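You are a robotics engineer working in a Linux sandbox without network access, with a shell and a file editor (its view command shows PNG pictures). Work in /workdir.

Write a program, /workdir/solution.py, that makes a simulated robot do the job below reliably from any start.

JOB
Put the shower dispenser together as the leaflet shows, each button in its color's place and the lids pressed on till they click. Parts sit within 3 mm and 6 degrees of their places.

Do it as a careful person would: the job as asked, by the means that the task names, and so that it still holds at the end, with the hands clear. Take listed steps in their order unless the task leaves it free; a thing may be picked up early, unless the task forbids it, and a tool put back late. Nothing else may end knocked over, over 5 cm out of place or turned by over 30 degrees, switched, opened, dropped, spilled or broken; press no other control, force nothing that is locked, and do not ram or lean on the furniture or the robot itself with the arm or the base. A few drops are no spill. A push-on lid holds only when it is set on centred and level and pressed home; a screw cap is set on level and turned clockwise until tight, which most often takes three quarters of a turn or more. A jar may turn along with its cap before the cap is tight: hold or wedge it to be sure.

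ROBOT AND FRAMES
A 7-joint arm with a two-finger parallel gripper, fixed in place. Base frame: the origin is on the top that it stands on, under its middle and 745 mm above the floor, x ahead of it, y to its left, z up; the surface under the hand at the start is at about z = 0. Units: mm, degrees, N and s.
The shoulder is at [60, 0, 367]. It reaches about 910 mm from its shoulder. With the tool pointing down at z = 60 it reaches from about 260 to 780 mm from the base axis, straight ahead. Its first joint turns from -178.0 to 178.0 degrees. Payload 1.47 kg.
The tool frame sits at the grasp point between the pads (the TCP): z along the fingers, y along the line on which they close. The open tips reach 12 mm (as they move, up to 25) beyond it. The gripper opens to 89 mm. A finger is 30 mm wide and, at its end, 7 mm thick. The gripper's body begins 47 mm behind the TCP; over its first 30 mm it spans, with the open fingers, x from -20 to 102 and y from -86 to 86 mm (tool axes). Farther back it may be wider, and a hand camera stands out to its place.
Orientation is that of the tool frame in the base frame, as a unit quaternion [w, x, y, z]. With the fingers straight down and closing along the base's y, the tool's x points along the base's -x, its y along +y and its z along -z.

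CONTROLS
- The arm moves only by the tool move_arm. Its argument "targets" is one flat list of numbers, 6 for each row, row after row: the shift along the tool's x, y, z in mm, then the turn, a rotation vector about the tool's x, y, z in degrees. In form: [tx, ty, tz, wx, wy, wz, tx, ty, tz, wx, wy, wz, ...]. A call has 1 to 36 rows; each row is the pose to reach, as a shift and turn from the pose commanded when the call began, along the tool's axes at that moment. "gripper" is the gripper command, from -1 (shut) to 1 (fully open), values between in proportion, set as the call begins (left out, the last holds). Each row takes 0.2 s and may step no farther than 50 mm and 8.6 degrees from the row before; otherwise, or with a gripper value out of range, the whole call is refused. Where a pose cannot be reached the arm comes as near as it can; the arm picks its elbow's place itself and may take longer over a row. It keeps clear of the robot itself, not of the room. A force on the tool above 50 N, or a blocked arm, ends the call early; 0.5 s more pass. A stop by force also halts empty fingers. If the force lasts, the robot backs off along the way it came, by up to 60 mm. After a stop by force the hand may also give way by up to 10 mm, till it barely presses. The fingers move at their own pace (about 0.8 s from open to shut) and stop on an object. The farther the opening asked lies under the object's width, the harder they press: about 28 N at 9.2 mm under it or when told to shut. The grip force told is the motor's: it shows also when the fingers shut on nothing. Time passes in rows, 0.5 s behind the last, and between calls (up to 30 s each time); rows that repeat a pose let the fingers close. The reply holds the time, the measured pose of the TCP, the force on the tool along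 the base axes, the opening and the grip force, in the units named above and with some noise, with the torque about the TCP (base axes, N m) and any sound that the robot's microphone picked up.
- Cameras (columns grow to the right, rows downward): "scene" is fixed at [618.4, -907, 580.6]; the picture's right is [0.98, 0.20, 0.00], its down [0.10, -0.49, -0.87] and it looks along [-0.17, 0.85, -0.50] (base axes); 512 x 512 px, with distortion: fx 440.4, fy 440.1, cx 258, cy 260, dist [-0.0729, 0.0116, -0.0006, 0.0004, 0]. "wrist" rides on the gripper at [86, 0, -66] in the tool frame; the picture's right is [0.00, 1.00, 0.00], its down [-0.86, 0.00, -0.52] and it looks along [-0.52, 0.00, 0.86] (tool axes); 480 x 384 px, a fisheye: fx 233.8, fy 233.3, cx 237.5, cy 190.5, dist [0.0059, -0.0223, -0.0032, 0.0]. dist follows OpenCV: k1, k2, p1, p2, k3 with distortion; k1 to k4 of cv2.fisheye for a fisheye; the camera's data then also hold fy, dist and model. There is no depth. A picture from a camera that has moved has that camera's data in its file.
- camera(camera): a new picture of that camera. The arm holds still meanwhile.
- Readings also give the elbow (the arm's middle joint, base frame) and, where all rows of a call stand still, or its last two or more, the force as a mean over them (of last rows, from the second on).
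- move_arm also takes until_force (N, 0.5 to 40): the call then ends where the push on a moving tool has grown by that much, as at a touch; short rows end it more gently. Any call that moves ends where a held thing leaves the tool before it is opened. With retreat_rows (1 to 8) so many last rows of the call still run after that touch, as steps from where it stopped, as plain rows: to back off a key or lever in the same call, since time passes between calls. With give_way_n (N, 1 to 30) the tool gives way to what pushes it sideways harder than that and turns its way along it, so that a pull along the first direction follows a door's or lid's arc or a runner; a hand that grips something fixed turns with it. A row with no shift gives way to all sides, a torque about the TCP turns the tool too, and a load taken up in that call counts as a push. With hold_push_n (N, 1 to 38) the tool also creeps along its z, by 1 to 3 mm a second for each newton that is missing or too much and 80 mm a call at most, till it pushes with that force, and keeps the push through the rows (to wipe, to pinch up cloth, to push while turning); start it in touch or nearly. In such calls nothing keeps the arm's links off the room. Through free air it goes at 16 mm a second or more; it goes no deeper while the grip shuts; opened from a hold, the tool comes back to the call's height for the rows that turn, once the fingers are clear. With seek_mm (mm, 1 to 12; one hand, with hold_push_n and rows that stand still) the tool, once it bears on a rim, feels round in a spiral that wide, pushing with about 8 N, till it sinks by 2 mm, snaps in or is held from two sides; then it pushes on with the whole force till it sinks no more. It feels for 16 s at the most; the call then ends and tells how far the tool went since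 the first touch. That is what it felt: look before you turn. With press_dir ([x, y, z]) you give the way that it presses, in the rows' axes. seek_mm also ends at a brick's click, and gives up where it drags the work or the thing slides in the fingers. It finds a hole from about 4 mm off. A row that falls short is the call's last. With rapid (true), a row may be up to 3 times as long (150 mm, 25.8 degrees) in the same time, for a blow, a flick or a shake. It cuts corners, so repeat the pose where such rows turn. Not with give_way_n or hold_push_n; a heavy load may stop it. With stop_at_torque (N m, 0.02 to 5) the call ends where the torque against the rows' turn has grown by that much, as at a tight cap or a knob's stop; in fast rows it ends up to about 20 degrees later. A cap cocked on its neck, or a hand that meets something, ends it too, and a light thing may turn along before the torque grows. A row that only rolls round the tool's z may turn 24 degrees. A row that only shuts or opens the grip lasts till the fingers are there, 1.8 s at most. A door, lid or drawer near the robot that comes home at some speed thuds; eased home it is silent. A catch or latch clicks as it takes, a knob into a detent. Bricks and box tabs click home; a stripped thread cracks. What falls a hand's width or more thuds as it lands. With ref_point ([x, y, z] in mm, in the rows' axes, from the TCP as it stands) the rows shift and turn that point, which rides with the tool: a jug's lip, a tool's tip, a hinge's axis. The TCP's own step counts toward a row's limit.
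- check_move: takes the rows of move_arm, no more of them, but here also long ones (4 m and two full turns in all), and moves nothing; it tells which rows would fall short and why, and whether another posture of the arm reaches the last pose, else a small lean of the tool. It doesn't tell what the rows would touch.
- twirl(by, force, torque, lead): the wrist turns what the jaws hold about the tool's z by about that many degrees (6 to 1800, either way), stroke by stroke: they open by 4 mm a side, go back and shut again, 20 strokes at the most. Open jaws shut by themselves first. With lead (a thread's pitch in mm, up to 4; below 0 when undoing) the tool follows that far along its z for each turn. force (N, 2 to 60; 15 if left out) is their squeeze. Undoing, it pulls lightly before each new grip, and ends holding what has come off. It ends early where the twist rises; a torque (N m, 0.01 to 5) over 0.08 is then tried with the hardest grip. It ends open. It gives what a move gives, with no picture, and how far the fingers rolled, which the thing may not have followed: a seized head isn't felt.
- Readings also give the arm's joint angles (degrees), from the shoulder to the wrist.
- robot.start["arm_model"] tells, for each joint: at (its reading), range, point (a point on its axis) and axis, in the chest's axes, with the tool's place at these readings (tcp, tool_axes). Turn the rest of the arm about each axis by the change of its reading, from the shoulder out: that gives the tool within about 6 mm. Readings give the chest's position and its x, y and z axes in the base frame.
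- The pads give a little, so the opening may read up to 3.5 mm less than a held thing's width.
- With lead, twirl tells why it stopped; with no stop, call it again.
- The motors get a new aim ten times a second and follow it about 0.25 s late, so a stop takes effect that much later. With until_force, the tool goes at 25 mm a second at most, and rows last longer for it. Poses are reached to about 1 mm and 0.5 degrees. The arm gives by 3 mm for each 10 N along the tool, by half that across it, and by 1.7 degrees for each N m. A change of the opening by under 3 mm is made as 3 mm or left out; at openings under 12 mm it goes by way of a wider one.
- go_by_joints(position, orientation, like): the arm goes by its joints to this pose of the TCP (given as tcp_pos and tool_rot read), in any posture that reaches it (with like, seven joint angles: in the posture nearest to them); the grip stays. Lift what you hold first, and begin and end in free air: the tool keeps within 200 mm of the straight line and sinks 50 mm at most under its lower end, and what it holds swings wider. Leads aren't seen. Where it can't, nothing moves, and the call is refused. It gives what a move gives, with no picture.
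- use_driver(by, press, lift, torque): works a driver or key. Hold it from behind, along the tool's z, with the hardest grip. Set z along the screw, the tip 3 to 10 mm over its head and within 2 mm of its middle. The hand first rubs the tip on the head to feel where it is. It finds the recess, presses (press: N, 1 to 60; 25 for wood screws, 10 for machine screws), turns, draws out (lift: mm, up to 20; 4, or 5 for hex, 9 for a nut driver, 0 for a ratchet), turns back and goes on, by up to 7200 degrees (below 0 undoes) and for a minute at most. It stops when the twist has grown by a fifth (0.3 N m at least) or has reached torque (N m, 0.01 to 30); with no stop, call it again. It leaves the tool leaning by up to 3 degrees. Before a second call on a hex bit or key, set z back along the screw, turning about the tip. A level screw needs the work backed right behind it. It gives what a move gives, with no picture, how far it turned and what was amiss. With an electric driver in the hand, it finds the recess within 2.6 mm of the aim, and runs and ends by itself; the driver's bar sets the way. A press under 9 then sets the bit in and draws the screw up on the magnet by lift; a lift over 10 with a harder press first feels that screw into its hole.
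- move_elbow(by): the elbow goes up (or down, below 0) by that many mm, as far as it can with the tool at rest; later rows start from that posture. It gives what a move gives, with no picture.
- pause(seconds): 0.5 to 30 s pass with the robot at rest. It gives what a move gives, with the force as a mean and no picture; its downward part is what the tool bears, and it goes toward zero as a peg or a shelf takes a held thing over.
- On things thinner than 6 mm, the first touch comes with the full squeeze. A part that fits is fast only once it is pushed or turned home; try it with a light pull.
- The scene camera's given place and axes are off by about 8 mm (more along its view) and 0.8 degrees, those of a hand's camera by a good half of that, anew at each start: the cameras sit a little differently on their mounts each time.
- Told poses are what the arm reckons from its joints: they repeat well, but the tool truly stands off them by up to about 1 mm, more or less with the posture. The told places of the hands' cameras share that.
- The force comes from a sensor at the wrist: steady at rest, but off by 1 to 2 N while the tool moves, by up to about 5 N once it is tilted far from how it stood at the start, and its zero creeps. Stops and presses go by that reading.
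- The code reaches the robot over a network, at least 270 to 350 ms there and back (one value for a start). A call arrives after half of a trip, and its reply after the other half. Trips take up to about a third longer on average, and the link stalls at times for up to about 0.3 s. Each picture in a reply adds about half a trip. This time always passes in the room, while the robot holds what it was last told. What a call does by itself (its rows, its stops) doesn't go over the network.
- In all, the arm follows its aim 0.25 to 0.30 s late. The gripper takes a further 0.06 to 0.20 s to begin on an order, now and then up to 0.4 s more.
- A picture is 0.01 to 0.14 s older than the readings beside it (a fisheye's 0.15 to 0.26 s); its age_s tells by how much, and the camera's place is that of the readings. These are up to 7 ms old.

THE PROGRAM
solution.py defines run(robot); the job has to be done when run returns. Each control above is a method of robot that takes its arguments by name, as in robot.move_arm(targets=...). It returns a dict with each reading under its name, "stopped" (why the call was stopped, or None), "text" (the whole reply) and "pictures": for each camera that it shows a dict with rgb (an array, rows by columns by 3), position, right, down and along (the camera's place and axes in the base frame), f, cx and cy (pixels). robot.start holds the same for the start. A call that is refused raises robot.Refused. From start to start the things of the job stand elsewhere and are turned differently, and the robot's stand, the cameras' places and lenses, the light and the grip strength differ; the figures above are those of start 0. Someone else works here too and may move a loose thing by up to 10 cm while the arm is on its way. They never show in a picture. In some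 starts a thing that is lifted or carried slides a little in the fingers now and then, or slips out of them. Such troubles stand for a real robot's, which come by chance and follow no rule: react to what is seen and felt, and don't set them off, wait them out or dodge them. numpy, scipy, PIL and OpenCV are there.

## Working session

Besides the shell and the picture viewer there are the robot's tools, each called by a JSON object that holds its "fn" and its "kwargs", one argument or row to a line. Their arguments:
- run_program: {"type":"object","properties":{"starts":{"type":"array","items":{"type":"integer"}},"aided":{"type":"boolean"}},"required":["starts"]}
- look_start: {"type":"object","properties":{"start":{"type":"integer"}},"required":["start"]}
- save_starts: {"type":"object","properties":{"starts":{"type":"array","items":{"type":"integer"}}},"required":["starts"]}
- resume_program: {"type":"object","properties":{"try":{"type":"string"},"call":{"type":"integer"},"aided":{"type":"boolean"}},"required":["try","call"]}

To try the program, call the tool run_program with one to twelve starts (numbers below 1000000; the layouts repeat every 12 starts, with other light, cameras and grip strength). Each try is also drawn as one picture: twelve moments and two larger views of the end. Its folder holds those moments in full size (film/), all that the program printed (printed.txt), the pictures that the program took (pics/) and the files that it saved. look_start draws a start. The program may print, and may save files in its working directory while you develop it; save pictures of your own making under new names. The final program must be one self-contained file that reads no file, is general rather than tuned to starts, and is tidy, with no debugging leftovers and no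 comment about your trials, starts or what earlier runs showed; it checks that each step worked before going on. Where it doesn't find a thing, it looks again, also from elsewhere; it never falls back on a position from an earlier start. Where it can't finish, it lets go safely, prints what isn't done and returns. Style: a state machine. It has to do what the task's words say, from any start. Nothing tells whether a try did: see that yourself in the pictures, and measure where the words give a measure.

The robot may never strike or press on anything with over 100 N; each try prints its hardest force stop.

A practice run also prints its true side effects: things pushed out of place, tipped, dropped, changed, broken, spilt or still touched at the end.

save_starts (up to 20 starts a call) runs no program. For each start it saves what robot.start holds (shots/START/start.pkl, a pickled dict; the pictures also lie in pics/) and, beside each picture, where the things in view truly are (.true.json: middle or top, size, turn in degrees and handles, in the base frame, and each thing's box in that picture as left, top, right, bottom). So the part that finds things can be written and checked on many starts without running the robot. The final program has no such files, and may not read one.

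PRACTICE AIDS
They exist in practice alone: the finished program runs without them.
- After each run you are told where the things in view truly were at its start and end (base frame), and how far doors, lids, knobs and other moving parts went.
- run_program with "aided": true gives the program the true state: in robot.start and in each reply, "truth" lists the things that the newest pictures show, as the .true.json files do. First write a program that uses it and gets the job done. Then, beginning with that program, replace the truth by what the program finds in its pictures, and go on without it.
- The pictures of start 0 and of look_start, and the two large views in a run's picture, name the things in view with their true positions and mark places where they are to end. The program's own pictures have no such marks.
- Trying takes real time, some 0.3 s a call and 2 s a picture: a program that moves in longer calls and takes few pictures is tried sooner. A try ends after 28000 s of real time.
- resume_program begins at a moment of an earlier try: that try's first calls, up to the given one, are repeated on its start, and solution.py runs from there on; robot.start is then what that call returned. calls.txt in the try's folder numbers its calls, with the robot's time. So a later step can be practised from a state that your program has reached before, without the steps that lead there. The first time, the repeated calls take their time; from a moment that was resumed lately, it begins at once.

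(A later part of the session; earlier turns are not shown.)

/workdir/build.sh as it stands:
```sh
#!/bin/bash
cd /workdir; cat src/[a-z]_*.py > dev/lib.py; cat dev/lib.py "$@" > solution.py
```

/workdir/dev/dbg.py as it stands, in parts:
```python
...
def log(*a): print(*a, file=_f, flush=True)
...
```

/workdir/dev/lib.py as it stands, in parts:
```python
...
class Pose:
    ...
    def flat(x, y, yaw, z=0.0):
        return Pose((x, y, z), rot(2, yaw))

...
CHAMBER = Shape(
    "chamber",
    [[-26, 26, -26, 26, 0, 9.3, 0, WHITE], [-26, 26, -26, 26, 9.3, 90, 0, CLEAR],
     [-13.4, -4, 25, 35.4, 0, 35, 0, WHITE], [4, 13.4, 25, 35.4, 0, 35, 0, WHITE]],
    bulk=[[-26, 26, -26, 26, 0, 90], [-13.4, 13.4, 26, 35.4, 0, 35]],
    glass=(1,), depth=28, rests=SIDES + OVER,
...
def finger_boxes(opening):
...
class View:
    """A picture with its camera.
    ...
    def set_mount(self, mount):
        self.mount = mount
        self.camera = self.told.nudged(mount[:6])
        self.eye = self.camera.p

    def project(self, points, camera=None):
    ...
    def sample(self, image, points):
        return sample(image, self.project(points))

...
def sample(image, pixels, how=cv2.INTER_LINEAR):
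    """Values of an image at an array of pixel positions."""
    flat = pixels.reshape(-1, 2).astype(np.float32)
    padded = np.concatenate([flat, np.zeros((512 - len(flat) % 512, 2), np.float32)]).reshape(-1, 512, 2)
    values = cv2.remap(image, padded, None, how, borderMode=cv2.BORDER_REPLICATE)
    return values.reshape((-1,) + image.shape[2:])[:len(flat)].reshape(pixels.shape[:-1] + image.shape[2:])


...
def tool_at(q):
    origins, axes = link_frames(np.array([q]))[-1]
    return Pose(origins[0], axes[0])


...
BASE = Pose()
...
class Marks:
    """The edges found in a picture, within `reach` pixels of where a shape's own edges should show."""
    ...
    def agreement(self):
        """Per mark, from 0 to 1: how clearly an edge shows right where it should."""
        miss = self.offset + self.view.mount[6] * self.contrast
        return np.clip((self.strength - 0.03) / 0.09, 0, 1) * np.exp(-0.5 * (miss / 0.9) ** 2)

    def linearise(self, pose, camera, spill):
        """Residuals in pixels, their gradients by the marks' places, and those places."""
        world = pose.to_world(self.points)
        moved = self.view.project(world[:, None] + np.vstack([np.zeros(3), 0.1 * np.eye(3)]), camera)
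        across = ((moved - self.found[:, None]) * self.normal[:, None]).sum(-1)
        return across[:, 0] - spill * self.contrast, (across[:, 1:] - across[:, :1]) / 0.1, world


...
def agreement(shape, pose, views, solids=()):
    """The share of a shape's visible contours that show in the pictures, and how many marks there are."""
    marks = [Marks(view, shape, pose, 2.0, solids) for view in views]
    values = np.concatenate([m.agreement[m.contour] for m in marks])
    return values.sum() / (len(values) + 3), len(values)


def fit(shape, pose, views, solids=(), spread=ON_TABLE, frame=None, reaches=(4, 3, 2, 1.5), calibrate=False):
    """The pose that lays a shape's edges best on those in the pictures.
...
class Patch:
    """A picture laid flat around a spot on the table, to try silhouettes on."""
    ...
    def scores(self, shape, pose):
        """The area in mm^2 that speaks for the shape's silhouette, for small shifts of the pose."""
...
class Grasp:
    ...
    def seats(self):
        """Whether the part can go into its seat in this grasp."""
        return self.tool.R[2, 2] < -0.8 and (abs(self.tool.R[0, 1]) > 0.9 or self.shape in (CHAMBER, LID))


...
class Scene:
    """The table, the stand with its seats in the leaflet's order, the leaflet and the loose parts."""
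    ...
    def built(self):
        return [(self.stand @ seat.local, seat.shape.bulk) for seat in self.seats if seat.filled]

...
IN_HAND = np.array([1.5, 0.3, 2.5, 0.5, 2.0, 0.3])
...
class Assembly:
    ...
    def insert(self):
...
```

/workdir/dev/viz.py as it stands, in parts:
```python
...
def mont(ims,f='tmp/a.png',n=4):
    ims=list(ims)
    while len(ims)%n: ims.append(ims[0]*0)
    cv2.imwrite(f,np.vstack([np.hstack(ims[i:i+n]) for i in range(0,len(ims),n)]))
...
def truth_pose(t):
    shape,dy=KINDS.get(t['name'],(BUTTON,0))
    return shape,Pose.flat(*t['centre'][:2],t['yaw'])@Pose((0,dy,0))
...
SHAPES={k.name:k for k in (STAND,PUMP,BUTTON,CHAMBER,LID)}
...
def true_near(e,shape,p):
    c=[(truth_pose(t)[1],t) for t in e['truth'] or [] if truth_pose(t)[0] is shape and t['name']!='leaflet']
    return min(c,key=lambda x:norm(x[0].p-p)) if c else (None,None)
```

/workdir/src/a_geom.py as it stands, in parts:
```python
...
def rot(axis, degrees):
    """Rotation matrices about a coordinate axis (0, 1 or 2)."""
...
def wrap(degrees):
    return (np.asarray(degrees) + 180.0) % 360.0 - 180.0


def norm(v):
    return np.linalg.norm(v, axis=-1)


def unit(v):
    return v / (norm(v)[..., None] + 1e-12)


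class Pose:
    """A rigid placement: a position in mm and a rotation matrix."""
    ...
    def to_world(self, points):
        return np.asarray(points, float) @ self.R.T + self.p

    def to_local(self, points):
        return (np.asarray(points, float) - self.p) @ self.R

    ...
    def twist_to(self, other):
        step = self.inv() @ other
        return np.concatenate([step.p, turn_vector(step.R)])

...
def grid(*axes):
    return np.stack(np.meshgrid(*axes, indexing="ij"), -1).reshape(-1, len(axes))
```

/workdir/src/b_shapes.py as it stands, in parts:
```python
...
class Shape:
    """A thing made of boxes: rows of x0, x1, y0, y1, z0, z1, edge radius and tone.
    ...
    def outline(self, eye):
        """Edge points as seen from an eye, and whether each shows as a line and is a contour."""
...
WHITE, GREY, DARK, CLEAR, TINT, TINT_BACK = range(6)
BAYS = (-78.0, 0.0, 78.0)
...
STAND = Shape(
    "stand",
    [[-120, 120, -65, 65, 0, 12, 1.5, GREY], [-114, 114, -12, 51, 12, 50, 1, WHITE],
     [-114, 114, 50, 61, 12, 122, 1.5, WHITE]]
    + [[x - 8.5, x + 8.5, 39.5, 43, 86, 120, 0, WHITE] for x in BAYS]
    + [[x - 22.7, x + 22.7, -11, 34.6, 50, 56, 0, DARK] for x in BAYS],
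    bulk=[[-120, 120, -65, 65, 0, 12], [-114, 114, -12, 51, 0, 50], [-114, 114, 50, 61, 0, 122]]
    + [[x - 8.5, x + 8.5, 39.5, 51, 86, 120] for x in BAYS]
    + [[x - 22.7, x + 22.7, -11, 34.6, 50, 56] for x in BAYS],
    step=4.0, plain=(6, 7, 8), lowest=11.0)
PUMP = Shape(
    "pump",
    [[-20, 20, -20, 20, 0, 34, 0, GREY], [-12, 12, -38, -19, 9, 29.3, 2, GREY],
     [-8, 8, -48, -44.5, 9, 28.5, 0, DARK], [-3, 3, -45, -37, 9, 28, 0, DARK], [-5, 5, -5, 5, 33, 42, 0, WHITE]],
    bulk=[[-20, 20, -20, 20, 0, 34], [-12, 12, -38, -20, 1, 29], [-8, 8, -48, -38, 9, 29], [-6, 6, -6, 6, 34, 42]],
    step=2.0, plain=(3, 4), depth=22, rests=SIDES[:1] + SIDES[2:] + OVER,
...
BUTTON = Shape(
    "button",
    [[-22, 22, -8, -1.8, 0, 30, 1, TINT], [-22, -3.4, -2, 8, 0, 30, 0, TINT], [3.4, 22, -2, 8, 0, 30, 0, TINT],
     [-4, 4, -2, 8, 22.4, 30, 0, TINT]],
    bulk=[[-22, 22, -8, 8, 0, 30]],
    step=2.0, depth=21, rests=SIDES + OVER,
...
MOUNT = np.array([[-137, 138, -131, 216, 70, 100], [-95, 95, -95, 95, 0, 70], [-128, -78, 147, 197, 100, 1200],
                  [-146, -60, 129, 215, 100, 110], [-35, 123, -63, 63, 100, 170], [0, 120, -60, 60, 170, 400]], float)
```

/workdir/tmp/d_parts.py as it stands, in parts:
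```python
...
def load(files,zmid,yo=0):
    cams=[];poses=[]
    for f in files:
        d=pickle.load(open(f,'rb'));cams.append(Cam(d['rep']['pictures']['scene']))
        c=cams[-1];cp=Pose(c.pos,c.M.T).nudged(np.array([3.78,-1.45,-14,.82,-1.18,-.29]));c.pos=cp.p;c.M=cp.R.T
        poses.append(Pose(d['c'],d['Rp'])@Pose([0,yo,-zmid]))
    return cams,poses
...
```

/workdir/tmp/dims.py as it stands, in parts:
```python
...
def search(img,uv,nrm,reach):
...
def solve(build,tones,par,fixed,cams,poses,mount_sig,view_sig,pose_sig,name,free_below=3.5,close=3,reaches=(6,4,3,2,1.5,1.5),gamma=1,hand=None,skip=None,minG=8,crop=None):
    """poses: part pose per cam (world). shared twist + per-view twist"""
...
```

View /workdir/tmp/a.png

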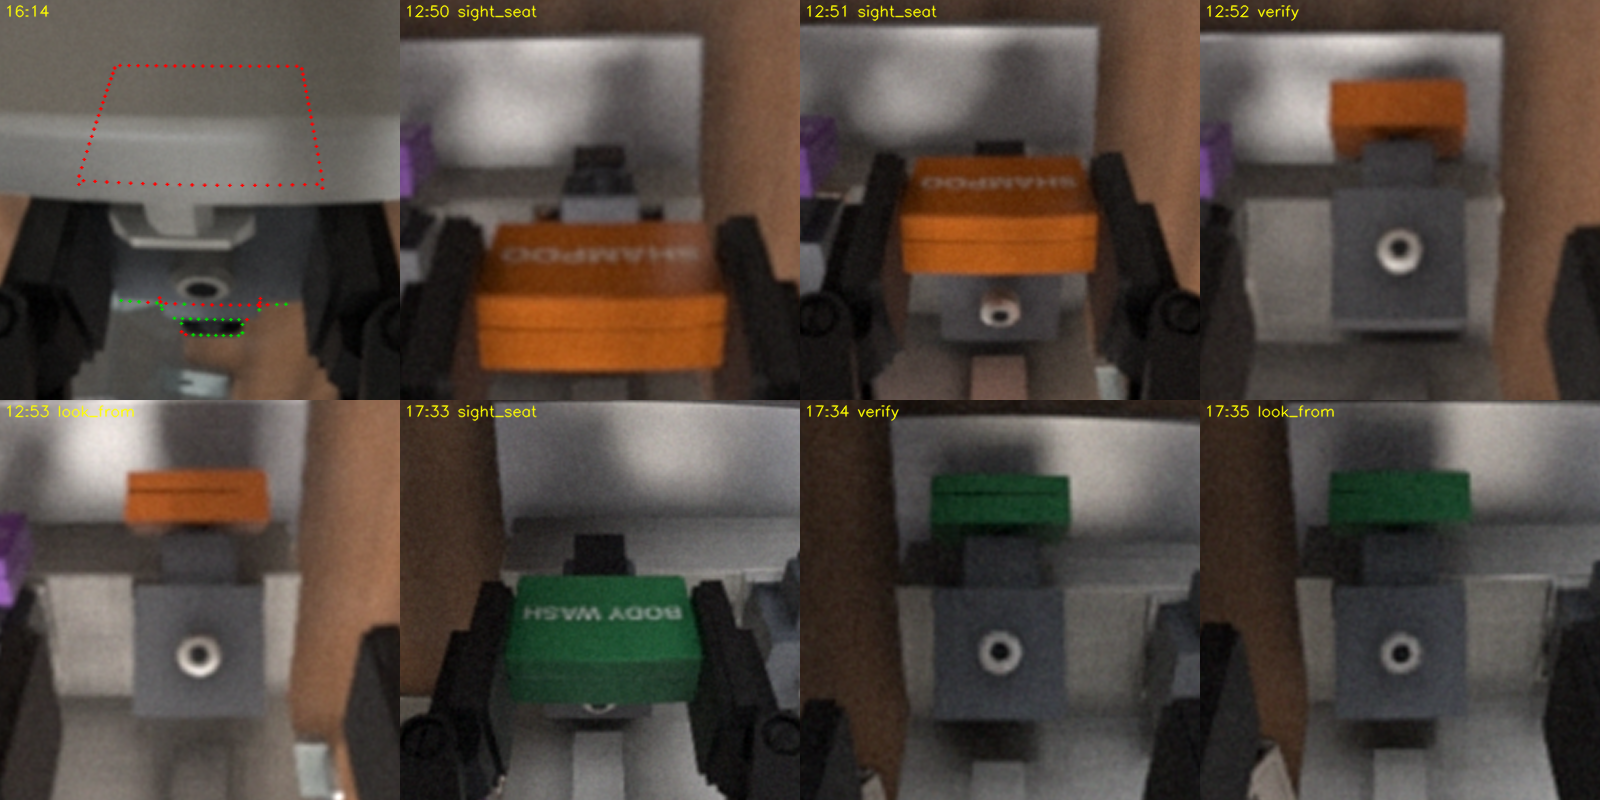

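```bash
cd /workdir && export OMP_NUM_THREADS=1 && cat > dev/t14.py <<'E'
import sys,re; sys.path.insert(0,'/workdir/dev')
from viz import *
np.set_printoptions(precision=0)
lines=open('runs/022_start14/log.txt').read().split('\n')
n=0; last=None; prev=''
for l in lines:
    if 'REFUSED' in l:
        q=np.array([float(x) for x in re.search(r'\[(.*)\]',l)[1].split()]); T=tool_at(q); n+=1
        if n<14 or 'REFUSED' not in prev: print(l[:8],q,T.p,'z',np.round(T.R[:,2],2).tolist(), '' if 'REFUSED' in prev else prev[:90])
    elif 'go_by' in l and 'REFUSED' in prev: print('OK',l[:70])
    if '#' in l and 'look' not in l: prev=l
E
python dev/t14.py | head -30; for r in 019_start0 019_start1; do sed 's/sight_stand/sight_seat/; s/verify button/seated button/' runs/$r/log.txt > tmp/log.txt; mkdir -p runs/tmpx; cp tmp/log.txt runs/tmpx/; python dev/ins.py tmpx button 400; done; rm -r runs/tmpx
```

```text
   #4 go [-84. -41.  10. 148. -77. -19.  70.] [ 318. -360.  543.] z [0.5, -0.83, -0.26]    #2 5s go_by_joints  -> [ 166.6 -396.5  367.5] F[-0.3 -0.3  0.2] w88.7 
   #5 go [-84. -41.  -2. 141. -78. -13.  70.] [ 214. -411.  634.] z [0.3, -0.95, -0.11] 
OK    #6 10s go_by_joints  -> [ 313.3 -396.4  474.9] F[-0.7 -0.2  0.4] w8
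   #95 g [-16.  16. -45. 141. -76. -14.   8.] [ 380. -356.  174.] z [0.32, -0.4, -0.86]    #94 193s go_by_joints  -> [ 273.6 -200.3  173.3] F[ 0.  -0.1 -0.5] w40.0 
   #96 g [-15.  12. -58. 140. -80. -14.   8.] [ 304. -431.  219.] z [0.25, -0.53, -0.81] 
   #97 g [-20.   1. -69. 149. -84.  -3.  87.] [ 155. -428.  202.] z [0.05, -0.52, -0.85] 
   #98 g [ 20.  31. -78. 139. -38.  -8. 160.] [ 367. -452.  244.] z [0.09, -0.71, -0.7] 
   #99 g [ 20.  27. -88. 143. -69. -18. 159.] [ 327. -420.  236.] z [0.2, -0.62, -0.76] 
   #100  [ 34.   3. -96. 139. -94.  -9.  21.] [ 383. -374.  268.] z [0.4, -0.52, -0.76] 
   #101  [ 28.  16. -88. 140. -91.  -6.  21.] [ 363. -377.  233.] z [0.23, -0.59, -0.77] 
OK    #102 201s go_by_joints  -> [ 271.9 -437.5  264.2] F[-0.3 -0.3 -0.1]
   #103  [  28.   -7. -120.  139.  -58.   22. -114.] [  42. -484.  216.] z [-0.24, -0.39, -0.89]    #102 201s go_by_joints  -> [ 271.9 -437.5  264.2] F[-0.3 -0.3 -0.1] w40.0 
   #104  [  34.  -12. -103.  122.  -67.   27.  -38.] [ 236. -564.  354.] z [-0.03, -0.68, -0.73] 
   #105  [ 22.  19. -93. 142. -22.  10.  93.] [ 207. -487.  266.] z [-0.16, -0.58, -0.8] 
   #106  [ 28.  41. -92. 123.  54.  15. 165.] [ 339. -530.  408.] z [0.08, -0.78, -0.62] 
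OK    #440 449s go_by_joints  -> [ 295.5 -538.9  299.5] F[ 0.1 -0.2 -0.3]
   #489  [ -54.   -2.  -16.  144.   68.    2. -119.] [ 170. -479.  259.] z [0.25, -0.55, -0.79]    #487 529s move_arm  -> [  86.9 -206.1  156.4] F[-0.1  0.  -0.4] w40.0 
OK    #497 537s go_by_joints  -> [ 105.6 -358.   233.1] F[-0.1 -0.3 -0.1]
   #560  [-91. -21.  44. 157. -84. -21.  -8.] [ 412. -204.  254.] z [0.52, -0.35, -0.78]    #558 637s move_arm  -> [218.6  -1.5 151.2] F[-0.2 -0.2 -0.1] w44.0 
OK    #561 642s go_by_joints  -> [390.7 -70.3 269. ] F[-0.6  0.2 -0.4] w4
   #640  [-45.  34. -41. 108. -63.  24. -21.] [  85. -651.  244.] z [-0.54, -0.61, -0.59]    #639 760s move_arm  -> [ 205.  -360.7  171.7] F[-0.6 -0.4 -0.4] w44.0 
insert t=472 button middle button
     #229 z0=114.8 0 0 -1 -2 -4 -5 -7 -8 -13 -16 -21 -22 -24 -25 -27 (0.1,-0.1,-27.8 F-0,-1,2) (0.1,0.0,-27.8 F-1,-0,2) 58
     seated button agree 0.37/85 at [ 345.7 -128.8   57.5] rot [-0. -0.] yaw -135.2
insert t=531 button right button
     #265 z0=115.9 0 0 -2 -3 -4 -6 -8 -9 -13 -18 -21 -22 -24 -26 -27 (-0.1,1.6,-28.1 F1,-1,2) (-0.0,1.8,-28.6 F1,-2,8) (-0.3,1.7,-28.3 F2,1,2) 58
     seated button agree 0.35/85 at [ 289.8 -183.4   58. ] rot [0.1 0.1] yaw -135.1
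insert t=595 button left button
     #303 z0=114.1 0 -0 -1 -3 -4 -6 -7 -9 -13 -17 -22 -22 -24 -25 -27 (-0.1,0.6,-27.2 F-0,-3,3) (-0.1,0.6,-27.2 F-0,-3,3) 55
     seated button agree 0.89/85 at [400.7 -73.9  55. ] rot [ 1.3 -0. ] yaw -135.5
insert t=332 button right button
     #170 z0=113.8 0 0 -2 -3 -4 -6 -8 -9 -13 -18 -21 -23 (0.2,-0.3,-23.9 F-0,-1,2) (0.2,-0.3,-23.9 F1,-2,2) 57
     seated button agree 0.88/85 at [429.4 212.9  57.6] rot [0.7 0.2] yaw 3.3
insert t=388 button left button
     #207 z0=112.3 0 -0 -2 -2 -4 -5 -7 -8 -12 -16 -20 -22 -24 (0.4,0.7,-24.1 F-0,-2,3) (0.4,0.7,-24.1 F-0,-2,3) 59
     seated button agree 0.94/85 at [275.2 204.2  58.7] rot [ 0.8 -0.1] yaw 3.2
insert t=443 button middle button
     #242 z0=116.1 0 0 -1 -2 -4 -6 -7 -9 -12 -16 -20 -24 (0.2,-0.5,-24.6 F0,-1,2) (0.4,-0.8,-25.5 F-1,-2,5) (0.2,-0.7,-25.4 F0,-3,3) 54
     seated button agree 0.70/75 at [352.9 206.2  58.9] rot [ 1.1 -0. ] yaw 2.8
```

```bash
cd /workdir && export OMP_NUM_THREADS=1 && cat > dev/errs.py <<'E'
import sys,re; sys.path.insert(0,'/workdir/dev')
from viz import *
np.set_printoptions(precision=1)
CEN={'pump':[0,-14,21],'button':[0,0,15],'chamber':[0,5,45],'lid':[0,0,10.7]}
num=lambda s:np.array([float(x) for x in s.split()])
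allr=[]
for run in sys.argv[1:]:
    L=pickle.load(open(f'/workdir/runs/{run}/log.pkl','rb')); lines=open(f'/workdir/runs/{run}/log.txt').read().split('\n')
    k=None; held=None; out=[]; cnt=0
    for l in lines:
        m=re.search(r'#\d+ look (\d+)',l)
        if m: k=int(m[1]); 
        if k is None or k>=len(L)-1: continue
        m=re.search(r'sight_seat stand agree \S+ at \[(.*?)\].*yaw (\S+)',l)
        if m and L[k+1]['where'][0]!='sight_seat' and L[k-1]['where'][0]=='sight_seat':
            e=L[k]; S=Pose(num(m[1]),rot(2,float(m[2]))); name=e['load'][0]; sh=SHAPES[name]; v=View(e['pic'],e['opening'],e['mount'])
            H=v.tool@Pose(*e['load'][1]); H=fit(sh,H,[v],spread=IN_HAND,frame=v.tool@Pose((0,0,12)),reaches=(3,2,1.5)); c=H.to_world(CEN[name])
            t=min([t for t in e['truth'] if truth_pose(t)[0] is sh and t['name']!='leaflet'],key=lambda t:norm(np.array(t['centre'])-c),default=None)
            ts=[t for t in e['truth'] if 'stand' in t['name']]
            if not t or not ts or abs(wrap(t['yaw']-H.yaw))>20 and name!='lid': continue
            dh=(np.array(t['centre'])-c)@S.R; ds=(np.array(ts[0]['centre'])-S.to_world([0,0,61]))@S.R
            cnt+=1
            if cnt<14: out.append(f"{name[0]}{e['seat']%3} {dh-ds}"); allr.append((name,dh,ds))
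    print(run[4:],' '.join(out))
for n in CEN:
    a=np.array([(h,s) for m,h,s in allr if m==n])
    if len(a): print(n,len(a),'held',a[:,0].mean(0),a[:,0].std(0),'stand',a[:,1].mean(0),a[:,1].std(0),'rel',(a[:,0]-a[:,1]).mean(0),(a[:,0]-a[:,1]).std(0))
E
python dev/errs.py 022_start1{2,3,4,5,6,7}; grep -h "^mount" runs/022*/log.txt
```

```text
start12 p0 [-0.5  0.8 -0.6] p1 [-0.6  0.8 -5.3] p2 [0.1 0.4 1. ] b1 [-0.6 -0.2  1. ] b2 [-0.4 -1.1  0.5] b0 [0.  0.7 0.9]
start13 p2 [ 0.5  1.2 -0.4] p0 [ 0.6  1.5 -0.4] p1 [-0.4  1.1 -1.1] b2 [-2.3  0.4  0.1] b0 [-0.5  1.  -0.7]
start14 p0 [0.1 1.8 0.1] p1 [ 0.6  0.9 -0.1] p2 [0.5 0.5 0.6] b1 [-0.5 -0.7  1.1]
start15 p2 [ 1.5  0.4 -0.3] p1 [ 0.4  0.7 -0.9] p0 [ 1.1  1.8 -0.9] b1 [ 0.6 -0.2  0.8]
start16 p2 [-1.1  1.4 -1.5] p1 [-0.1  1.5 -0.7] p0 [ 0.9  2.  -2.5] b1 [ 2.1  0.8 -1.7] b0 [ 1.5  1.5 -1.3] b2 [-0.2  1.8 -1.7] c2 [-0.8  0.6 -1.1]
start17 p2 [-0.8  0.7 -0.8] p1 [-0.6  1.2 -0.8] p0 [-0.7  1.  -0.2] b2 [-0.6  0.7 -0. ]
pump 18 held [ 0.1 -0.4 -1.1] [0.5 0.8 1.4] stand [-0.  -1.5 -0.3] [0.5 0.7 0.5] rel [ 0.1  1.1 -0.8] [0.7 0.5 1.3]
button 11 held [-0.1 -0.7 -0.4] [0.5 0.9 1.2] stand [ 0.  -1.1 -0.3] [0.9 0.7 0.4] rel [-0.1  0.4 -0.1] [1.1 0.9 1. ]
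chamber 1 held [ 0.3  0.5 -1.2] [0. 0. 0.] stand [ 1.  -0.1 -0.1] [0. 0. 0.] rel [-0.8  0.6 -1.1] [0. 0. 0.]
mount [-0.57, -3.39, -3.29, 0.01, -0.22, 0.34, 0.87]
mount [-1.44, 4.28, -2.73, -0.31, 0.54, 0.1, 0.24]
mount [0.05, -2.23, -3.17, -0.37, 0.12, -0.51, 0.52]
mount [-0.53, 0.53, 2.44, -0.45, -0.08, 0.15, 0.85]
mount [5.54, -2.0, 14.36, -0.24, -0.03, -0.17, 1.78]
mount [-2.35, 0.54, -3.53, 0.06, -0.12, 0.25, 0.64]
```

```bash
cd /workdir && export OMP_NUM_THREADS=1 && cat > dev/mkset.py <<'E'
# gathers close pick views with true poses into dev/close.pkl
import sys,os; sys.path.insert(0,'/workdir/dev')
from viz import *
f='/workdir/dev/close.pkl'; D=pickle.load(open(f,'rb')) if os.path.exists(f) else {}
for run in sys.argv[1:]:
    L=pickle.load(open(f'/workdir/runs/{run}/log.pkl','rb')); seen=[]
    for i,e in enumerate(L):
        if e['where'][0]=='pick' and L[i-1]['where'][0]=='pick' and e['truth']:
            sh=SHAPES[e['part'][0]]; P=Pose(*e['part'][1]); T,t=true_near(e,sh,P.p)
            if T is None or norm(T.p-P.p)>8 or P.R[2,2]<.9 or abs(t['centre'][2]-sh.middle[2])>2: continue
            if any(norm(T.p-s)<30 for s in seen): continue
            seen.append(T.p)
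            D[run[4:]+f':{i}']=dict(name=sh.name,views=[(x['pic'],x['opening'],x['mount']) for x in L[i-1:i+1]],pose=(T.p,T.R),stand=e['stand'],loose=e['loose'])
pickle.dump(D,open(f,'wb')); print({n:sum(d['name']==n for d in D.values()) for n in SHAPES})
E
python dev/mkset.py 014_start0 019_start0 019_start1 022_start1{2,3,4,5,6,7}
cat > dev/t15.py <<'E'
import sys; sys.path.insert(0,'/workdir/dev')
from viz import *
D=pickle.load(open('dev/close.pkl','rb'))
np.set_printoptions(precision=2)
for k,d in D.items():
    if d['name']!='button': continue
    vs=[View(*x) for x in d['views']]; P=fit(BUTTON,Pose(*d['pose']),vs); s=''
    for v in vs:
        e=unit(P.to_local(v.eye)-[0,0,15]); y=8*np.sign(e[1])
        c=[np.log(v.sample(v.smooth,P.to_world(grid(x+np.array([-1.2,0,1.2]),[y],np.linspace(3,19,6))))+8).mean(0) for x in (-9,0,9)]
        s+=f" e{e[1]:+.2f} d{min(norm(c[1]-c[0]),norm(c[1]-c[2])):.2f} l{max((c[1]-c[0]).mean(),(c[1]-c[2]).mean()):+.2f} |"
    print(k,'SLOT' if y>0 else '    ',s)
E
python dev/t15.py
```

```text
{'stand': 0, 'pump': 33, 'button': 24, 'chamber': 6, 'lid': 6}
start0:76       e-0.25 d0.05 l+0.02 | e-0.38 d0.12 l+0.07 |
start0:53       e-0.25 d0.15 l+0.08 | e-0.38 d0.12 l+0.07 |
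start0:59       e-0.36 d0.10 l-0.05 | e-0.56 d0.10 l-0.05 |
start0:65       e-0.10 d0.04 l+0.01 | e-0.33 d0.02 l+0.07 |
start1:38       e-0.39 d0.11 l-0.06 | e-0.59 d0.08 l-0.04 |
start1:44       e-0.61 d0.02 l+0.04 | e-0.77 d0.02 l+0.01 |
start1:50 SLOT  e+0.39 d0.68 l-0.31 | e+0.59 d1.26 l-0.68 |
start12:36       e-0.28 d0.07 l+0.04 | e-0.43 d0.07 l+0.04 |
start12:42       e-0.40 d0.03 l-0.00 | e-0.61 d0.07 l-0.04 |
start12:48       e-0.15 d0.03 l-0.01 | e-0.37 d0.06 l+0.04 |
start13:37       e-0.37 d0.11 l-0.06 | e-0.56 d0.06 l-0.03 |
start13:43       e-0.60 d0.10 l+0.07 | e-0.76 d0.06 l+0.03 |
start13:49 SLOT  e+0.37 d0.47 l-0.13 | e+0.56 d1.11 l-0.58 |
start13:55 SLOT  e+0.37 d0.99 l-0.51 | e+0.56 d1.11 l-0.58 |
start14:34       e-0.40 d0.03 l-0.01 | e-0.59 d0.03 l-0.01 |
start14:40 SLOT  e+0.63 d1.39 l-0.78 | e+0.78 d1.77 l-1.00 |
start15:36       e+0.00 d0.02 l+0.04 | e-0.00 d0.19 l+0.17 |
start15:46 SLOT  e+0.39 d1.72 l-0.94 | e+0.59 d1.90 l-0.99 |
start16:199 SLOT  e+0.38 d0.66 l-0.34 | e+0.61 d1.67 l-0.93 |
start16:206       e-0.39 d0.01 l+0.01 | e-0.61 d0.03 l-0.00 |
start16:212       e-0.39 d0.08 l-0.04 | e-0.61 d0.06 l-0.03 |
start17:30       e-0.39 d0.07 l-0.04 | e-0.58 d0.17 l-0.09 |
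start17:51       e-0.39 d0.08 l+0.06 | e-0.59 d0.05 l+0.07 |
start17:57 SLOT  e+0.39 d1.44 l-0.76 | e+0.59 d1.71 l-0.87 |
```

```bash
cd /workdir && export OMP_NUM_THREADS=1 && cat > dev/t16.py <<'E'
import sys; sys.path.insert(0,'/workdir/dev')
from viz import *
import lib
D=pickle.load(open('dev/close.pkl','rb'))
np.set_printoptions(precision=2)
L=lambda s:np.array([[s*11.7,28,35],[s*11.7,31,35],[s*11.7,34,35],[s*8.5,34,35],[s*5.5,34,35]])
def steps(v,P):
    out=[]
    for s in (1,-1):
        f=lambda pts:v.sample(v.lightness,P.to_world(pts)).mean()
        a=f(L(s)); out.append(min(a-f(grid([s*18.5],[29,32,35],[35])),a-f(grid([s*5,s*9,s*12],[40],[35]))))
    return out
for k,d in D.items():
    if d['name']!='chamber': continue
    vs=[View(*x) for x in d['views']]; P=fit(CHAMBER,Pose(*d['pose']),vs)
    for v in vs:
        pa=Patch(v,P.p,[])
        print(k,unit(P.to_local(v.eye)).round(1),*[f"| {np.array(steps(v,Q))} a{agreement(CHAMBER,Q,[v])[0]:.2f} {pa.scores(CHAMBER,Q)[16,16]:.0f}" for Q in [P@Pose.flat(0,0,q) for q in (0,90,180,270)]])
E
python dev/t16.py
```

```text
start0:71 [-0.  -0.3  1. ] | [0.28 0.19] a0.59 2660 | [0.02 0.17] a0.58 2621 | [-0.14 -0.36] a0.60 2547 | [0.56 0.12] a0.58 2665
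start0:71 [-0.  -0.4  0.9] | [0.44 0.41] a0.62 3993 | [-0.02  0.21] a0.60 3956 | [-0.02 -0.17] a0.54 3882 | [ 0.57 -0.01] a0.58 3972
start0:77 [-0.  -0.3  1. ] | [0.21 0.29] a0.59 2674 | [0.11 0.51] a0.58 2686 | [-0.11 -0.12] a0.62 2559 | [0.3 0.1] a0.59 2658
start0:77 [-0.  -0.4  0.9] | [0.36 0.35] a0.62 4160 | [0.09 0.58] a0.59 4147 | [0.04 0.02] a0.54 4052 | [0.27 0.15] a0.60 4126
start1:60 [ 0.  -0.3  1. ] | [0.33 0.33] a0.61 2825 | [0.14 0.21] a0.60 2801 | [-0.36 -0.23] a0.62 2773 | [0.3  0.09] a0.60 2828
start1:60 [ 0.  -0.4  0.9] | [0.51 0.52] a0.60 4512 | [-0.1   0.16] a0.57 4482 | [-0.    0.08] a0.49 4415 | [ 0.17 -0.11] a0.55 4479
start1:70 [ 0.  -0.3  1. ] | [0.52 0.5 ] a0.52 2817 | [-0.08  0.09] a0.50 2790 | [-0.04  0.  ] a0.48 2795 | [ 0.06 -0.02] a0.50 2785
start1:70 [ 0.  -0.4  0.9] | [0.66 0.62] a0.53 4586 | [-0.11 -0.04] a0.49 4546 | [0.05 0.1 ] a0.41 4512 | [0.03 0.03] a0.50 4538
start1:76 [-0.1 -0.   1. ] | [0.54 0.49] a0.63 2133 | [-0.1  -0.08] a0.50 2013 | [-0.11 -0.09] a0.57 2129 | [ 0.01 -0.01] a0.52 2115
start1:76 [-0.2 -0.   1. ] | [0.55 0.07] a0.55 2769 | [-0.08 -0.08] a0.51 2652 | [0.17 0.14] a0.56 2769 | [-0.   -0.01] a0.45 2769
start16:218 [-0.  -0.3  1. ] | [0.11 0.06] a0.54 2911 | [0.13 0.06] a0.56 2877 | [0.05 0.11] a0.60 2822 | [0.44 0.05] a0.58 2921
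start16:218 [-0.  -0.4  0.9] | [0.13 0.13] a0.53 4695 | [-0.13  0.15] a0.54 4648 | [0.18 0.25] a0.46 4596 | [ 0.46 -0.08] a0.54 4707
```

```bash
cd /workdir && export OMP_NUM_THREADS=1 && cat > dev/t17.py <<'E'
import sys; sys.path.insert(0,'/workdir/dev')
from viz import *
import collections
np.set_printoptions(precision=1)
acc=collections.defaultdict(list); sets={}
for run in ['019_start0','019_start1']+[f'022_start{s}' for s in range(12,18)]:
    L=pickle.load(open(f'runs/{run}/log.pkl','rb')); n=next(i for i,e in enumerate(L) if e['where'][0]=='pick'); m=L[n]['mount']
    t=[t for e in L[:n] for t in e['truth'] if 'stand' in t['name']][0]; T=truth_pose(t)[1]
    ins=[e for e in L[:40] if e['where'][0] in('verify',)]
    sets[run]=dict(views=[(e['pic'],e['opening'],e['where']) for e in L[:n]],verify=[(e['pic'],e['opening'],e['truth'],e['seat']) for e in ins],mount=m,stand=L[n]['stand'],true=(T.p,T.R),truth=[t for e in L[:n] for t in e['truth']])
    S=Pose(*L[n]['stand']); print(run,'true-est',S.twist_to(T)[[0,1,2,5]],'mount',m)
    for e in L[:n]:
        v=View(e['pic'],e['opening'],m)
        if norm(v.eye-S.p)>420: continue
        k=Marks(v,STAND,S,2.0,[(BASE,MOUNT)]); r,g,w=k.linearise(S,v.camera,m[6]); g=g@S.R
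        for i,ri,gi,wi in zip(k.index,r,g,k.weight):
            if wi>.5: acc[STAND.edge[i]].append((ri,gi@STAND.n1[i],gi@STAND.n2[i],i))
pickle.dump(sets,open('dev/calib.pkl','wb'))
for e,a in sorted(acc.items()):
    a=np.array(a); i=int(a[0,3])
    if len(a)<150: continue
    x=np.linalg.solve(a[:,1:3].T@a[:,1:3]+5*np.eye(2),-a[:,1:3].T@a[:,0]); print(e//12,len(a),STAND.point[i]*(1-STAND.tangent[i]),'move',x[0]*STAND.n1[i]+x[1]*STAND.n2[i],'rms',(a[:,0]+a[:,1:3]@x).std().round(2))
E
python dev/t17.py
```

```text
019_start0 true-est [ 1.2 -0.9 -0.   0.3] mount [ 1.8  4.8  3.7 -0.3 -0.  -0.   0.9]
019_start1 true-est [ 0.1 -1.2 -0.2 -0. ] mount [-1.1 -0.2  8.3  0.7  0.   0.2  1.2]
022_start12 true-est [ 0.6 -0.9 -0.3  0.2] mount [-0.6 -3.4 -3.3  0.  -0.2  0.3  0.9]
022_start13 true-est [-0.3 -1.8 -0.1 -0. ] mount [-1.4  4.3 -2.7 -0.3  0.5  0.1  0.2]
022_start14 true-est [-0.1 -0.5 -0.2 -0.1] mount [ 0.1 -2.2 -3.2 -0.4  0.1 -0.5  0.5]
022_start15 true-est [-0.4 -0.7 -0.3  0.4] mount [-0.5  0.5  2.4 -0.5 -0.1  0.1  0.9]
022_start16 true-est [-0.8 -0.7 -1.   0.2] mount [ 5.5 -2.  14.4 -0.2 -0.  -0.2  1.8]
022_start17 true-est [-0.3 -1.3 -1.   0.3] mount [-2.3  0.5 -3.5  0.1 -0.1  0.3  0.6]
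0 1874 [ -0. -65.  12.] move [0.  0.2 0.5] rms 0.42
0 459 [-0. 65. 12.] move [-0.  -1.3 -0.1] rms 0.87
0 520 [-120.   -0.   12.] move [1.7 0.  1.4] rms 0.54
0 419 [120.  -0.  12.] move [-1.8  0.   1. ] rms 0.57
1 262 [ -0. -12.  12.] move [-0.  -0.5 -0.2] rms 0.41
1 1214 [ -0. -12.  50.] move [ 0.  -0.3  0.9] rms 0.89
1 278 [-114.   -0.   50.] move [-0.3  0.   0.2] rms 0.35
1 285 [114.  -0.  50.] move [ 0.4  0.  -0.3] rms 0.47
2 1346 [ -0.  50. 122.] move [-0.  -0.2 -0.1] rms 0.49
2 433 [-0. 61. 12.] move [ 0.  0. -0.] rms 0.77
2 1544 [ -0.  61. 122.] move [ 0.   0.4 -0.1] rms 0.46
2 300 [-114.   61.    0.] move [-0.3 -0.  -0. ] rms 0.48
2 268 [114.  61.   0.] move [-0.2  0.7  0. ] rms 0.5
3 167 [-69.5  43.    0. ] move [-0.1 -0.4 -0. ] rms 0.79
5 167 [69.5 43.   0. ] move [ 0.5 -0.1  0. ] rms 0.7
```

```bash
cd /workdir && export OMP_NUM_THREADS=1 && cat > dev/t18.py <<'E'
import sys; sys.path.insert(0,'/workdir/dev')
from viz import *
np.set_printoptions(precision=2)
sets=pickle.load(open('dev/calib.pkl','rb'))
for d in sets.values():
    S=Pose(*d['stand']); d['v']=[v for v in (View(p,o,d['mount']) for p,o,w in d['views']) if norm(v.eye-S.p)<520]; d['S']=S@Pose((0,-1,0))
def mk(p):
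    px,pf,pb,pt,pr,sx,sf,st,sr,w0,w1,wt,wr,ry,rt=p
    return Shape('stand',[[-px,px,pf,pb,0,pt,pr,GREY],[-sx,sx,sf,w0+1,pt,st,sr,WHITE],[-sx,sx,w0,w1,pt,wt,wr,WHITE]]+[[x-8.5,x+8.5,ry,ry+3.5,86,rt,0,WHITE] for x in BAYS]
      +[[x-22.7,x+22.7,-10,35.6,50,56,0,DARK] for x in BAYS],bulk=STAND.bulk,step=6.0,plain=(6,7,8),lowest=pt-1)
def ev(p,show=False):
    sh=mk(p); out=[]
    for k,d in sets.items():
        for v in d['v']: v.set_mount(d['mount'])
        S=fit(sh,d['S'],d['v'],[(BASE,MOUNT)],reaches=(2,1.5),calibrate=True)
        ms=[Marks(v,sh,S,2.0,[(BASE,MOUNT)]) for v in d['v']]
        out.append(np.concatenate([m.agreement for m in ms]).mean())
        if show: print(k,len(d['v']),round(out[-1],2),S.twist_to(Pose(*d['true']))[[0,1,2,5]],d['v'][0].mount-d['mount'])
    return np.mean(out)
p=np.array([120,-65,65,12,1.5,114,-11,50,1,51,62,122,1.5,40.5,120.]); t0=time.time(); best=ev(p); print(best,time.time()-t0)
for it in range(2):
  for k in range(len(p)):
    for s in (1,-1):
        ok=False
        while True:
            q=p.copy(); q[k]+=s*(.5 if k not in (4,8,12) else .4)
            if k in (4,8,12) and not 0<=q[k]<2: break
            b=ev(q)
            if b>best+.0007: p,best,ok=q,b,True
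            else: break
        if ok: break
  print(p,best,flush=True)
ev(p,True)
E
timeout 560 python dev/t18.py
```

```text
0.6815374505358863 0.7420501708984375
[118.5 -63.   64.5  12.    1.5 114.5 -11.5  49.5   1.   51.   63.  122.    1.9  40.5 119. ] 0.7788550644985971
[118.5 -63.5  64.5  12.5   1.5 114.5 -11.5  49.5   0.6  51.   63.  122.    1.9  40.5 119. ] 0.7831254576009127
019_start0 13 0.77 [ 0.67  0.68 -0.29  0.31] [-0.31  0.37 -0.15  0.03  0.06  0.02 -0.33]
019_start1 6 0.8 [ 0.18 -0.01 -0.35 -0.04] [-0.39 -0.33  0.18  0.02  0.05  0.01 -0.71]
022_start12 6 0.78 [ 0.47  0.64 -0.45  0.4 ] [ 0.58 -0.04 -0.21 -0.04 -0.11  0.11 -0.33]
022_start13 6 0.83 [-0.14 -0.53 -0.25 -0.02] [-0.62  0.05 -0.48 -0.02  0.04 -0.02 -0.01]
022_start14 6 0.82 [ 0.17  0.91 -0.29 -0.09] [-0.04  0.11 -0.31  0.07 -0.01  0.03 -0.45]
022_start15 5 0.79 [-0.37  0.53 -0.39  0.52] [-0.21  0.03 -0.34  0.09 -0.02  0.17 -0.38]
022_start16 6 0.72 [ 0.29  0.73 -1.16  0.56] [ 0.11  0.91  0.18  0.13 -0.05  0.33 -0.36]
022_start17 7 0.76 [-0.12  0.31 -1.17  0.18] [-0.2   0.35 -0.34  0.07  0.06 -0.08 -0.14]
```

```bash
cd /workdir && export OMP_NUM_THREADS=1 && python - <<'E'
def sub(f,a,b):
    s=open(f).read(); assert s.count(a)==1,(f,a,s.count(a)); open(f,'w').write(s.replace(a,b))
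sub('src/b_shapes.py','''    [[-120, 120, -65, 65, 0, 12, 1.5, GREY], [-114, 114, -12, 51, 12, 50, 1, WHITE],
     [-114, 114, 50, 61, 12, 122, 1.5, WHITE]]
    + [[x - 8.5, x + 8.5, 39.5, 43, 86, 120, 0, WHITE] for x in BAYS]''','''    [[-118.5, 118.5, -64, 64, 0, 12.5, 1.5, GREY], [-114.5, 114.5, -11.9, 51.6, 12.5, 49.5, 0.6, WHITE],
     [-114.5, 114.5, 50.6, 62.6, 12.5, 122, 1.9, WHITE]]
    + [[x - 8.5, x + 8.5, 40.1, 43.6, 86, 119, 0, WHITE] for x in BAYS]''')
sub('src/b_shapes.py','[-114, 114, 50, 61, 0, 122]]','[-114, 114, 50, 63, 0, 122]]')
sub('src/b_shapes.py','lowest=11.0','lowest=11.5')
E
./build.sh; cat > dev/t19.py <<'E'
import sys,re; sys.path.insert(0,'/workdir/dev')
from viz import *
np.set_printoptions(precision=1)
CEN={'pump':[0,-14,21],'button':[0,0,15],'chamber':[0,5,45],'lid':[0,0,10.7]}
sets=pickle.load(open('dev/calib.pkl','rb')); R=[]; TB=[]; keep=[]
for run,d in sets.items():
    vs=[View(p,o,d['mount']) for p,o,w in d['views']]; S=Pose(*d['stand'])
    for r in ((3,2,1.5),(2,1.5,1.5)): S=fit(STAND,S,vs,[(BASE,MOUNT)],reaches=r,calibrate=True)
    m=d['mount2']=vs[0].mount; L=pickle.load(open(f'runs/{run}/log.pkl','rb'))[:110 if '019' in run else 220 if '16' in run else 56]; cnt=0
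    for k,e in enumerate(L[:-1]):
        if e['where'][0] in('sight_seat','insert') and L[k-1]['where']==e['where']:
            name=e['load'][0]; sh=SHAPES[name]; v=View(e['pic'],e['opening'],m); sc=Scene(); sc.stand=Pose(*e['stand'])
            for s,f in zip(sc.seats,e['filled']): s.filled=f
            H=v.tool@Pose(*e['load'][1]); H=fit(sh,H,[v],spread=IN_HAND,frame=v.tool@Pose((0,0,12)),reaches=(3,2,1.5)); c=H.to_world(CEN[name])
            if agreement(sh,H,[v])[0]<.4: continue
            S=fit(STAND,sc.stand,[v],sc.built()+[(H,sh.bulk)],spread=np.array([2,2,.4,.1,.1,.6]))
            t=min([t for t in e['truth'] if truth_pose(t)[0] is sh and t['name']!='leaflet'],key=lambda t:norm(np.array(t['centre'])-c),default=None)
            ts=[t for t in e['truth'] if 'stand' in t['name']]
            if not t or not ts or abs(wrap(t['yaw']-H.yaw))>20 and name!='lid': continue
            dh=(np.array(t['centre'])-c)@S.R; ds=(np.array(ts[0]['centre'])-S.to_world([0,0,61]))@S.R
            R.append((name,dh,ds)); keep.append(dict(run=run,k=k,name=name,mount=m,near=e,hover=L[k-1],H=(H.p,H.R),S=(S.p,S.R),dh=dh,ds=ds))
pickle.dump(sets,open('dev/calib.pkl','wb')); pickle.dump(keep,open('dev/inserts.pkl','wb'))
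for n in CEN:
    a=np.array([(h,s) for m,h,s in R if m==n])
    if len(a): print(n,len(a),'held',a[:,0].mean(0),a[:,0].std(0),'stand',a[:,1].mean(0),a[:,1].std(0),'rel',(a[:,0]-a[:,1]).mean(0),(a[:,0]-a[:,1]).std(0))
for d in keep:
    if d['name']=='button':
        e=d['near']; v=View(e['pic'],e['opening'],d['mount']); S=Pose(*d['S']); H=Pose(*d['H']); T=S@Scene().seats[e['seat']%3].local
        P=fit(PUMP,T,[v],[(H,BUTTON.bulk),(S,STAND.opaque[:3])],spread=np.array([1,1,.7,.3,.3,1.5]),frame=T,reaches=(3,2,1.5))
        t=min([t for t in e['truth'] if t['name']=='pump'],key=lambda t:norm(np.array(t['centre'])-T.p)); dp=(np.array(t['centre'])-P.to_world(CEN['pump']))@S.R
        print(d['run'][4:],e['seat']%3,'dh',d['dh'],'ds',d['ds'],'dp',dp,'pump-seat',T.twist_to(P)[[0,1,2,5]],np.round(agreement(PUMP,P,[v],[(H,BUTTON.bulk)]),2))
E
python dev/t19.py
```

```text
pump 24 held [ 0.  -0.4 -1.4] [0.4 0.6 1.2] stand [ 0.3 -0.2 -0.6] [0.5 0.5 0.5] rel [-0.3 -0.2 -0.8] [0.6 0.4 1. ]
button 17 held [-0.  -0.7 -0.8] [0.4 0.8 1.4] stand [ 0.1  0.1 -0.5] [0.9 0.6 0.3] rel [-0.1 -0.9 -0.3] [1.  1.  1.4]
chamber 9 held [-0.1 -0.7 -0.2] [0.6 0.2 0.8] stand [ 0.2  0.2 -0.4] [0.2 0.3 0.2] rel [-0.3 -0.9  0.2] [0.6 0.2 0.7]
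lid 1 held [-0.5  0.1 -0.8] [0. 0. 0.] stand [ 0.1 -0.3 -0.4] [0. 0. 0.] rel [-0.6  0.5 -0.4] [0. 0. 0.]
start0 1 dh [ 0.5 -1.1  1.1] ds [ 0.9  0.5 -0.3] dp [ 0.2 -0.5 -0.5] pump-seat [ 0.   1.1  0.2 -0.1] [ 0.7 38. ]
start0 2 dh [ 0.3 -1.7  0.3] ds [ 0.4  0.5 -0.4] dp [ 0.1 -0.7 -0.7] pump-seat [-0.   1.   0.4  0.5] [ 0.8 51. ]
start0 0 dh [ 0.1 -1.1  0.3] ds [ 0.9  0.5 -0. ] dp [ 0.2 -0.6 -0.3] pump-seat [ 0.3  0.7  0.3 -0. ] [ 0.7 40. ]
start1 2 dh [ 0.1 -0.5 -1.4] ds [-0.6 -0.2 -0.6] dp [-0.2 -0.8 -1. ] pump-seat [-0.2  1.1  0.4 -0.5] [ 0.8 48. ]
start1 0 dh [-0.1 -0.9 -1.7] ds [ 0.  -0.7 -0.7] dp [-0.4 -0.6 -1.3] pump-seat [ 0.2  0.8  0.5 -0.2] [ 0.5 62. ]
start1 1 dh [-0.6 -0.  -0.9] ds [-0.7  0.4 -0.7] dp [-0.3 -0.1 -1.1] pump-seat [-0.5  0.7  0.4  0.1] [  0.6 115. ]
start12 1 dh [-0.1 -0.9  0.2] ds [ 1.1  0.5 -0.6] dp [ 0.2 -0.1 -0.5] pump-seat [ 0.3  0.7 -0.1 -0.1] [ 0.8 64. ]
start12 2 dh [-0.1 -1.2 -0. ] ds [ 0.6  1.3 -0.6] dp [ 0.1  1.2 -1. ] pump-seat [0.2 1.  0.3 0.3] [ 0.7 32. ]
start12 0 dh [-0.1  0.  -0.1] ds [ 1.3  0.6 -0.3] dp [-0.2 -0.4 -0.2] pump-seat [0.3 1.1 0.1 0.2] [ 0.7 62. ]
start13 2 dh [-0.7 -1.9 -0.1] ds [-0.1 -0.4 -0.5] dp [-0.4 -1.1 -0.7] pump-seat [0.2 0.6 0.2 0. ] [ 0.8 56. ]
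start13 0 dh [-0.8 -1.1 -1.4] ds [ 0.1 -1.3 -0.2] dp [-0.9 -1.1 -0.7] pump-seat [0.7 0.9 0.5 1. ] [ 0.6 51. ]
start14 1 dh [-0.2 -1.2  0.6] ds [ 0.8  0.5 -0.6] dp [ 0.5  1.  -0.8] pump-seat [0.2 0.7 0.2 0.1] [ 0.8 51. ]
start15 1 dh [ 0.7 -1.6  0.5] ds [ 0.2  0.5 -0.6] dp [ 0.1 -0.1 -0.8] pump-seat [ 0.4  1.5  0.2 -0.2] [ 0.8 62. ]
start16 1 dh [ 0.6  1.1 -2.5] ds [-2.3  0.6 -0.4] dp [-1.9  2.  -0.6] pump-seat [-0.  -0.6  0.2 -0.6] [  0.3 123. ]
start16 0 dh [-0.3  0.6 -3.6] ds [-0.2 -0.3 -0.5] dp [-0.1  0.3 -0.5] pump-seat [ 0.2 -0.3  0.   0.3] [ 0.6 35. ]
start16 2 dh [ 0.5  0.3 -3.4] ds [-0.5 -0.  -0.1] dp [-0.4 -0.1 -0.2] pump-seat [-0.3 -0.4  0.  -0.5] [ 0.6 35. ]
start17 2 dh [-0.3 -1.4 -1.5] ds [-0.8 -0.4 -1.3] dp [-0.3 -0.9 -1.7] pump-seat [-0.4  0.9  0.3  0. ] [ 0.8 52. ]
```

```bash
cd /workdir && export OMP_NUM_THREADS=1 && cat > dev/t20.py <<'E'
import sys,re; sys.path.insert(0,'/workdir/dev')
from viz import *
sets=pickle.load(open('dev/calib.pkl','rb')); ims=[]
for run in ('022_start16','022_start13'):
    d=sets[run]; p,o,_,_=d['verify'][0]; v=View(p,o,d['mount2']); k=3
    im=cv2.resize(np.uint8(255*(v.rgb[150:350,90:390,::-1]/255.)**.6),None,fx=k,fy=k,interpolation=cv2.INTER_CUBIC)
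    sh=Shape('f',[[*b,0,DARK] for b in finger_boxes(o)[[0,5]]+[0,0,0,0,0,0]],bulk=[],lowest=-99)
    pts,show,con=sh.outline(v.tool.to_local(v.eye))
    for u in (v.project(v.tool.to_world(pts[show]))-[90,150]+.5)*k-.5: cv2.circle(im,(int(u[0]),int(u[1])),1,(0,255,0),-1)
    ims.append(im); print(o)
mont(ims,n=1)
E
python dev/t20.py
```

```text
56.0
55.9
```

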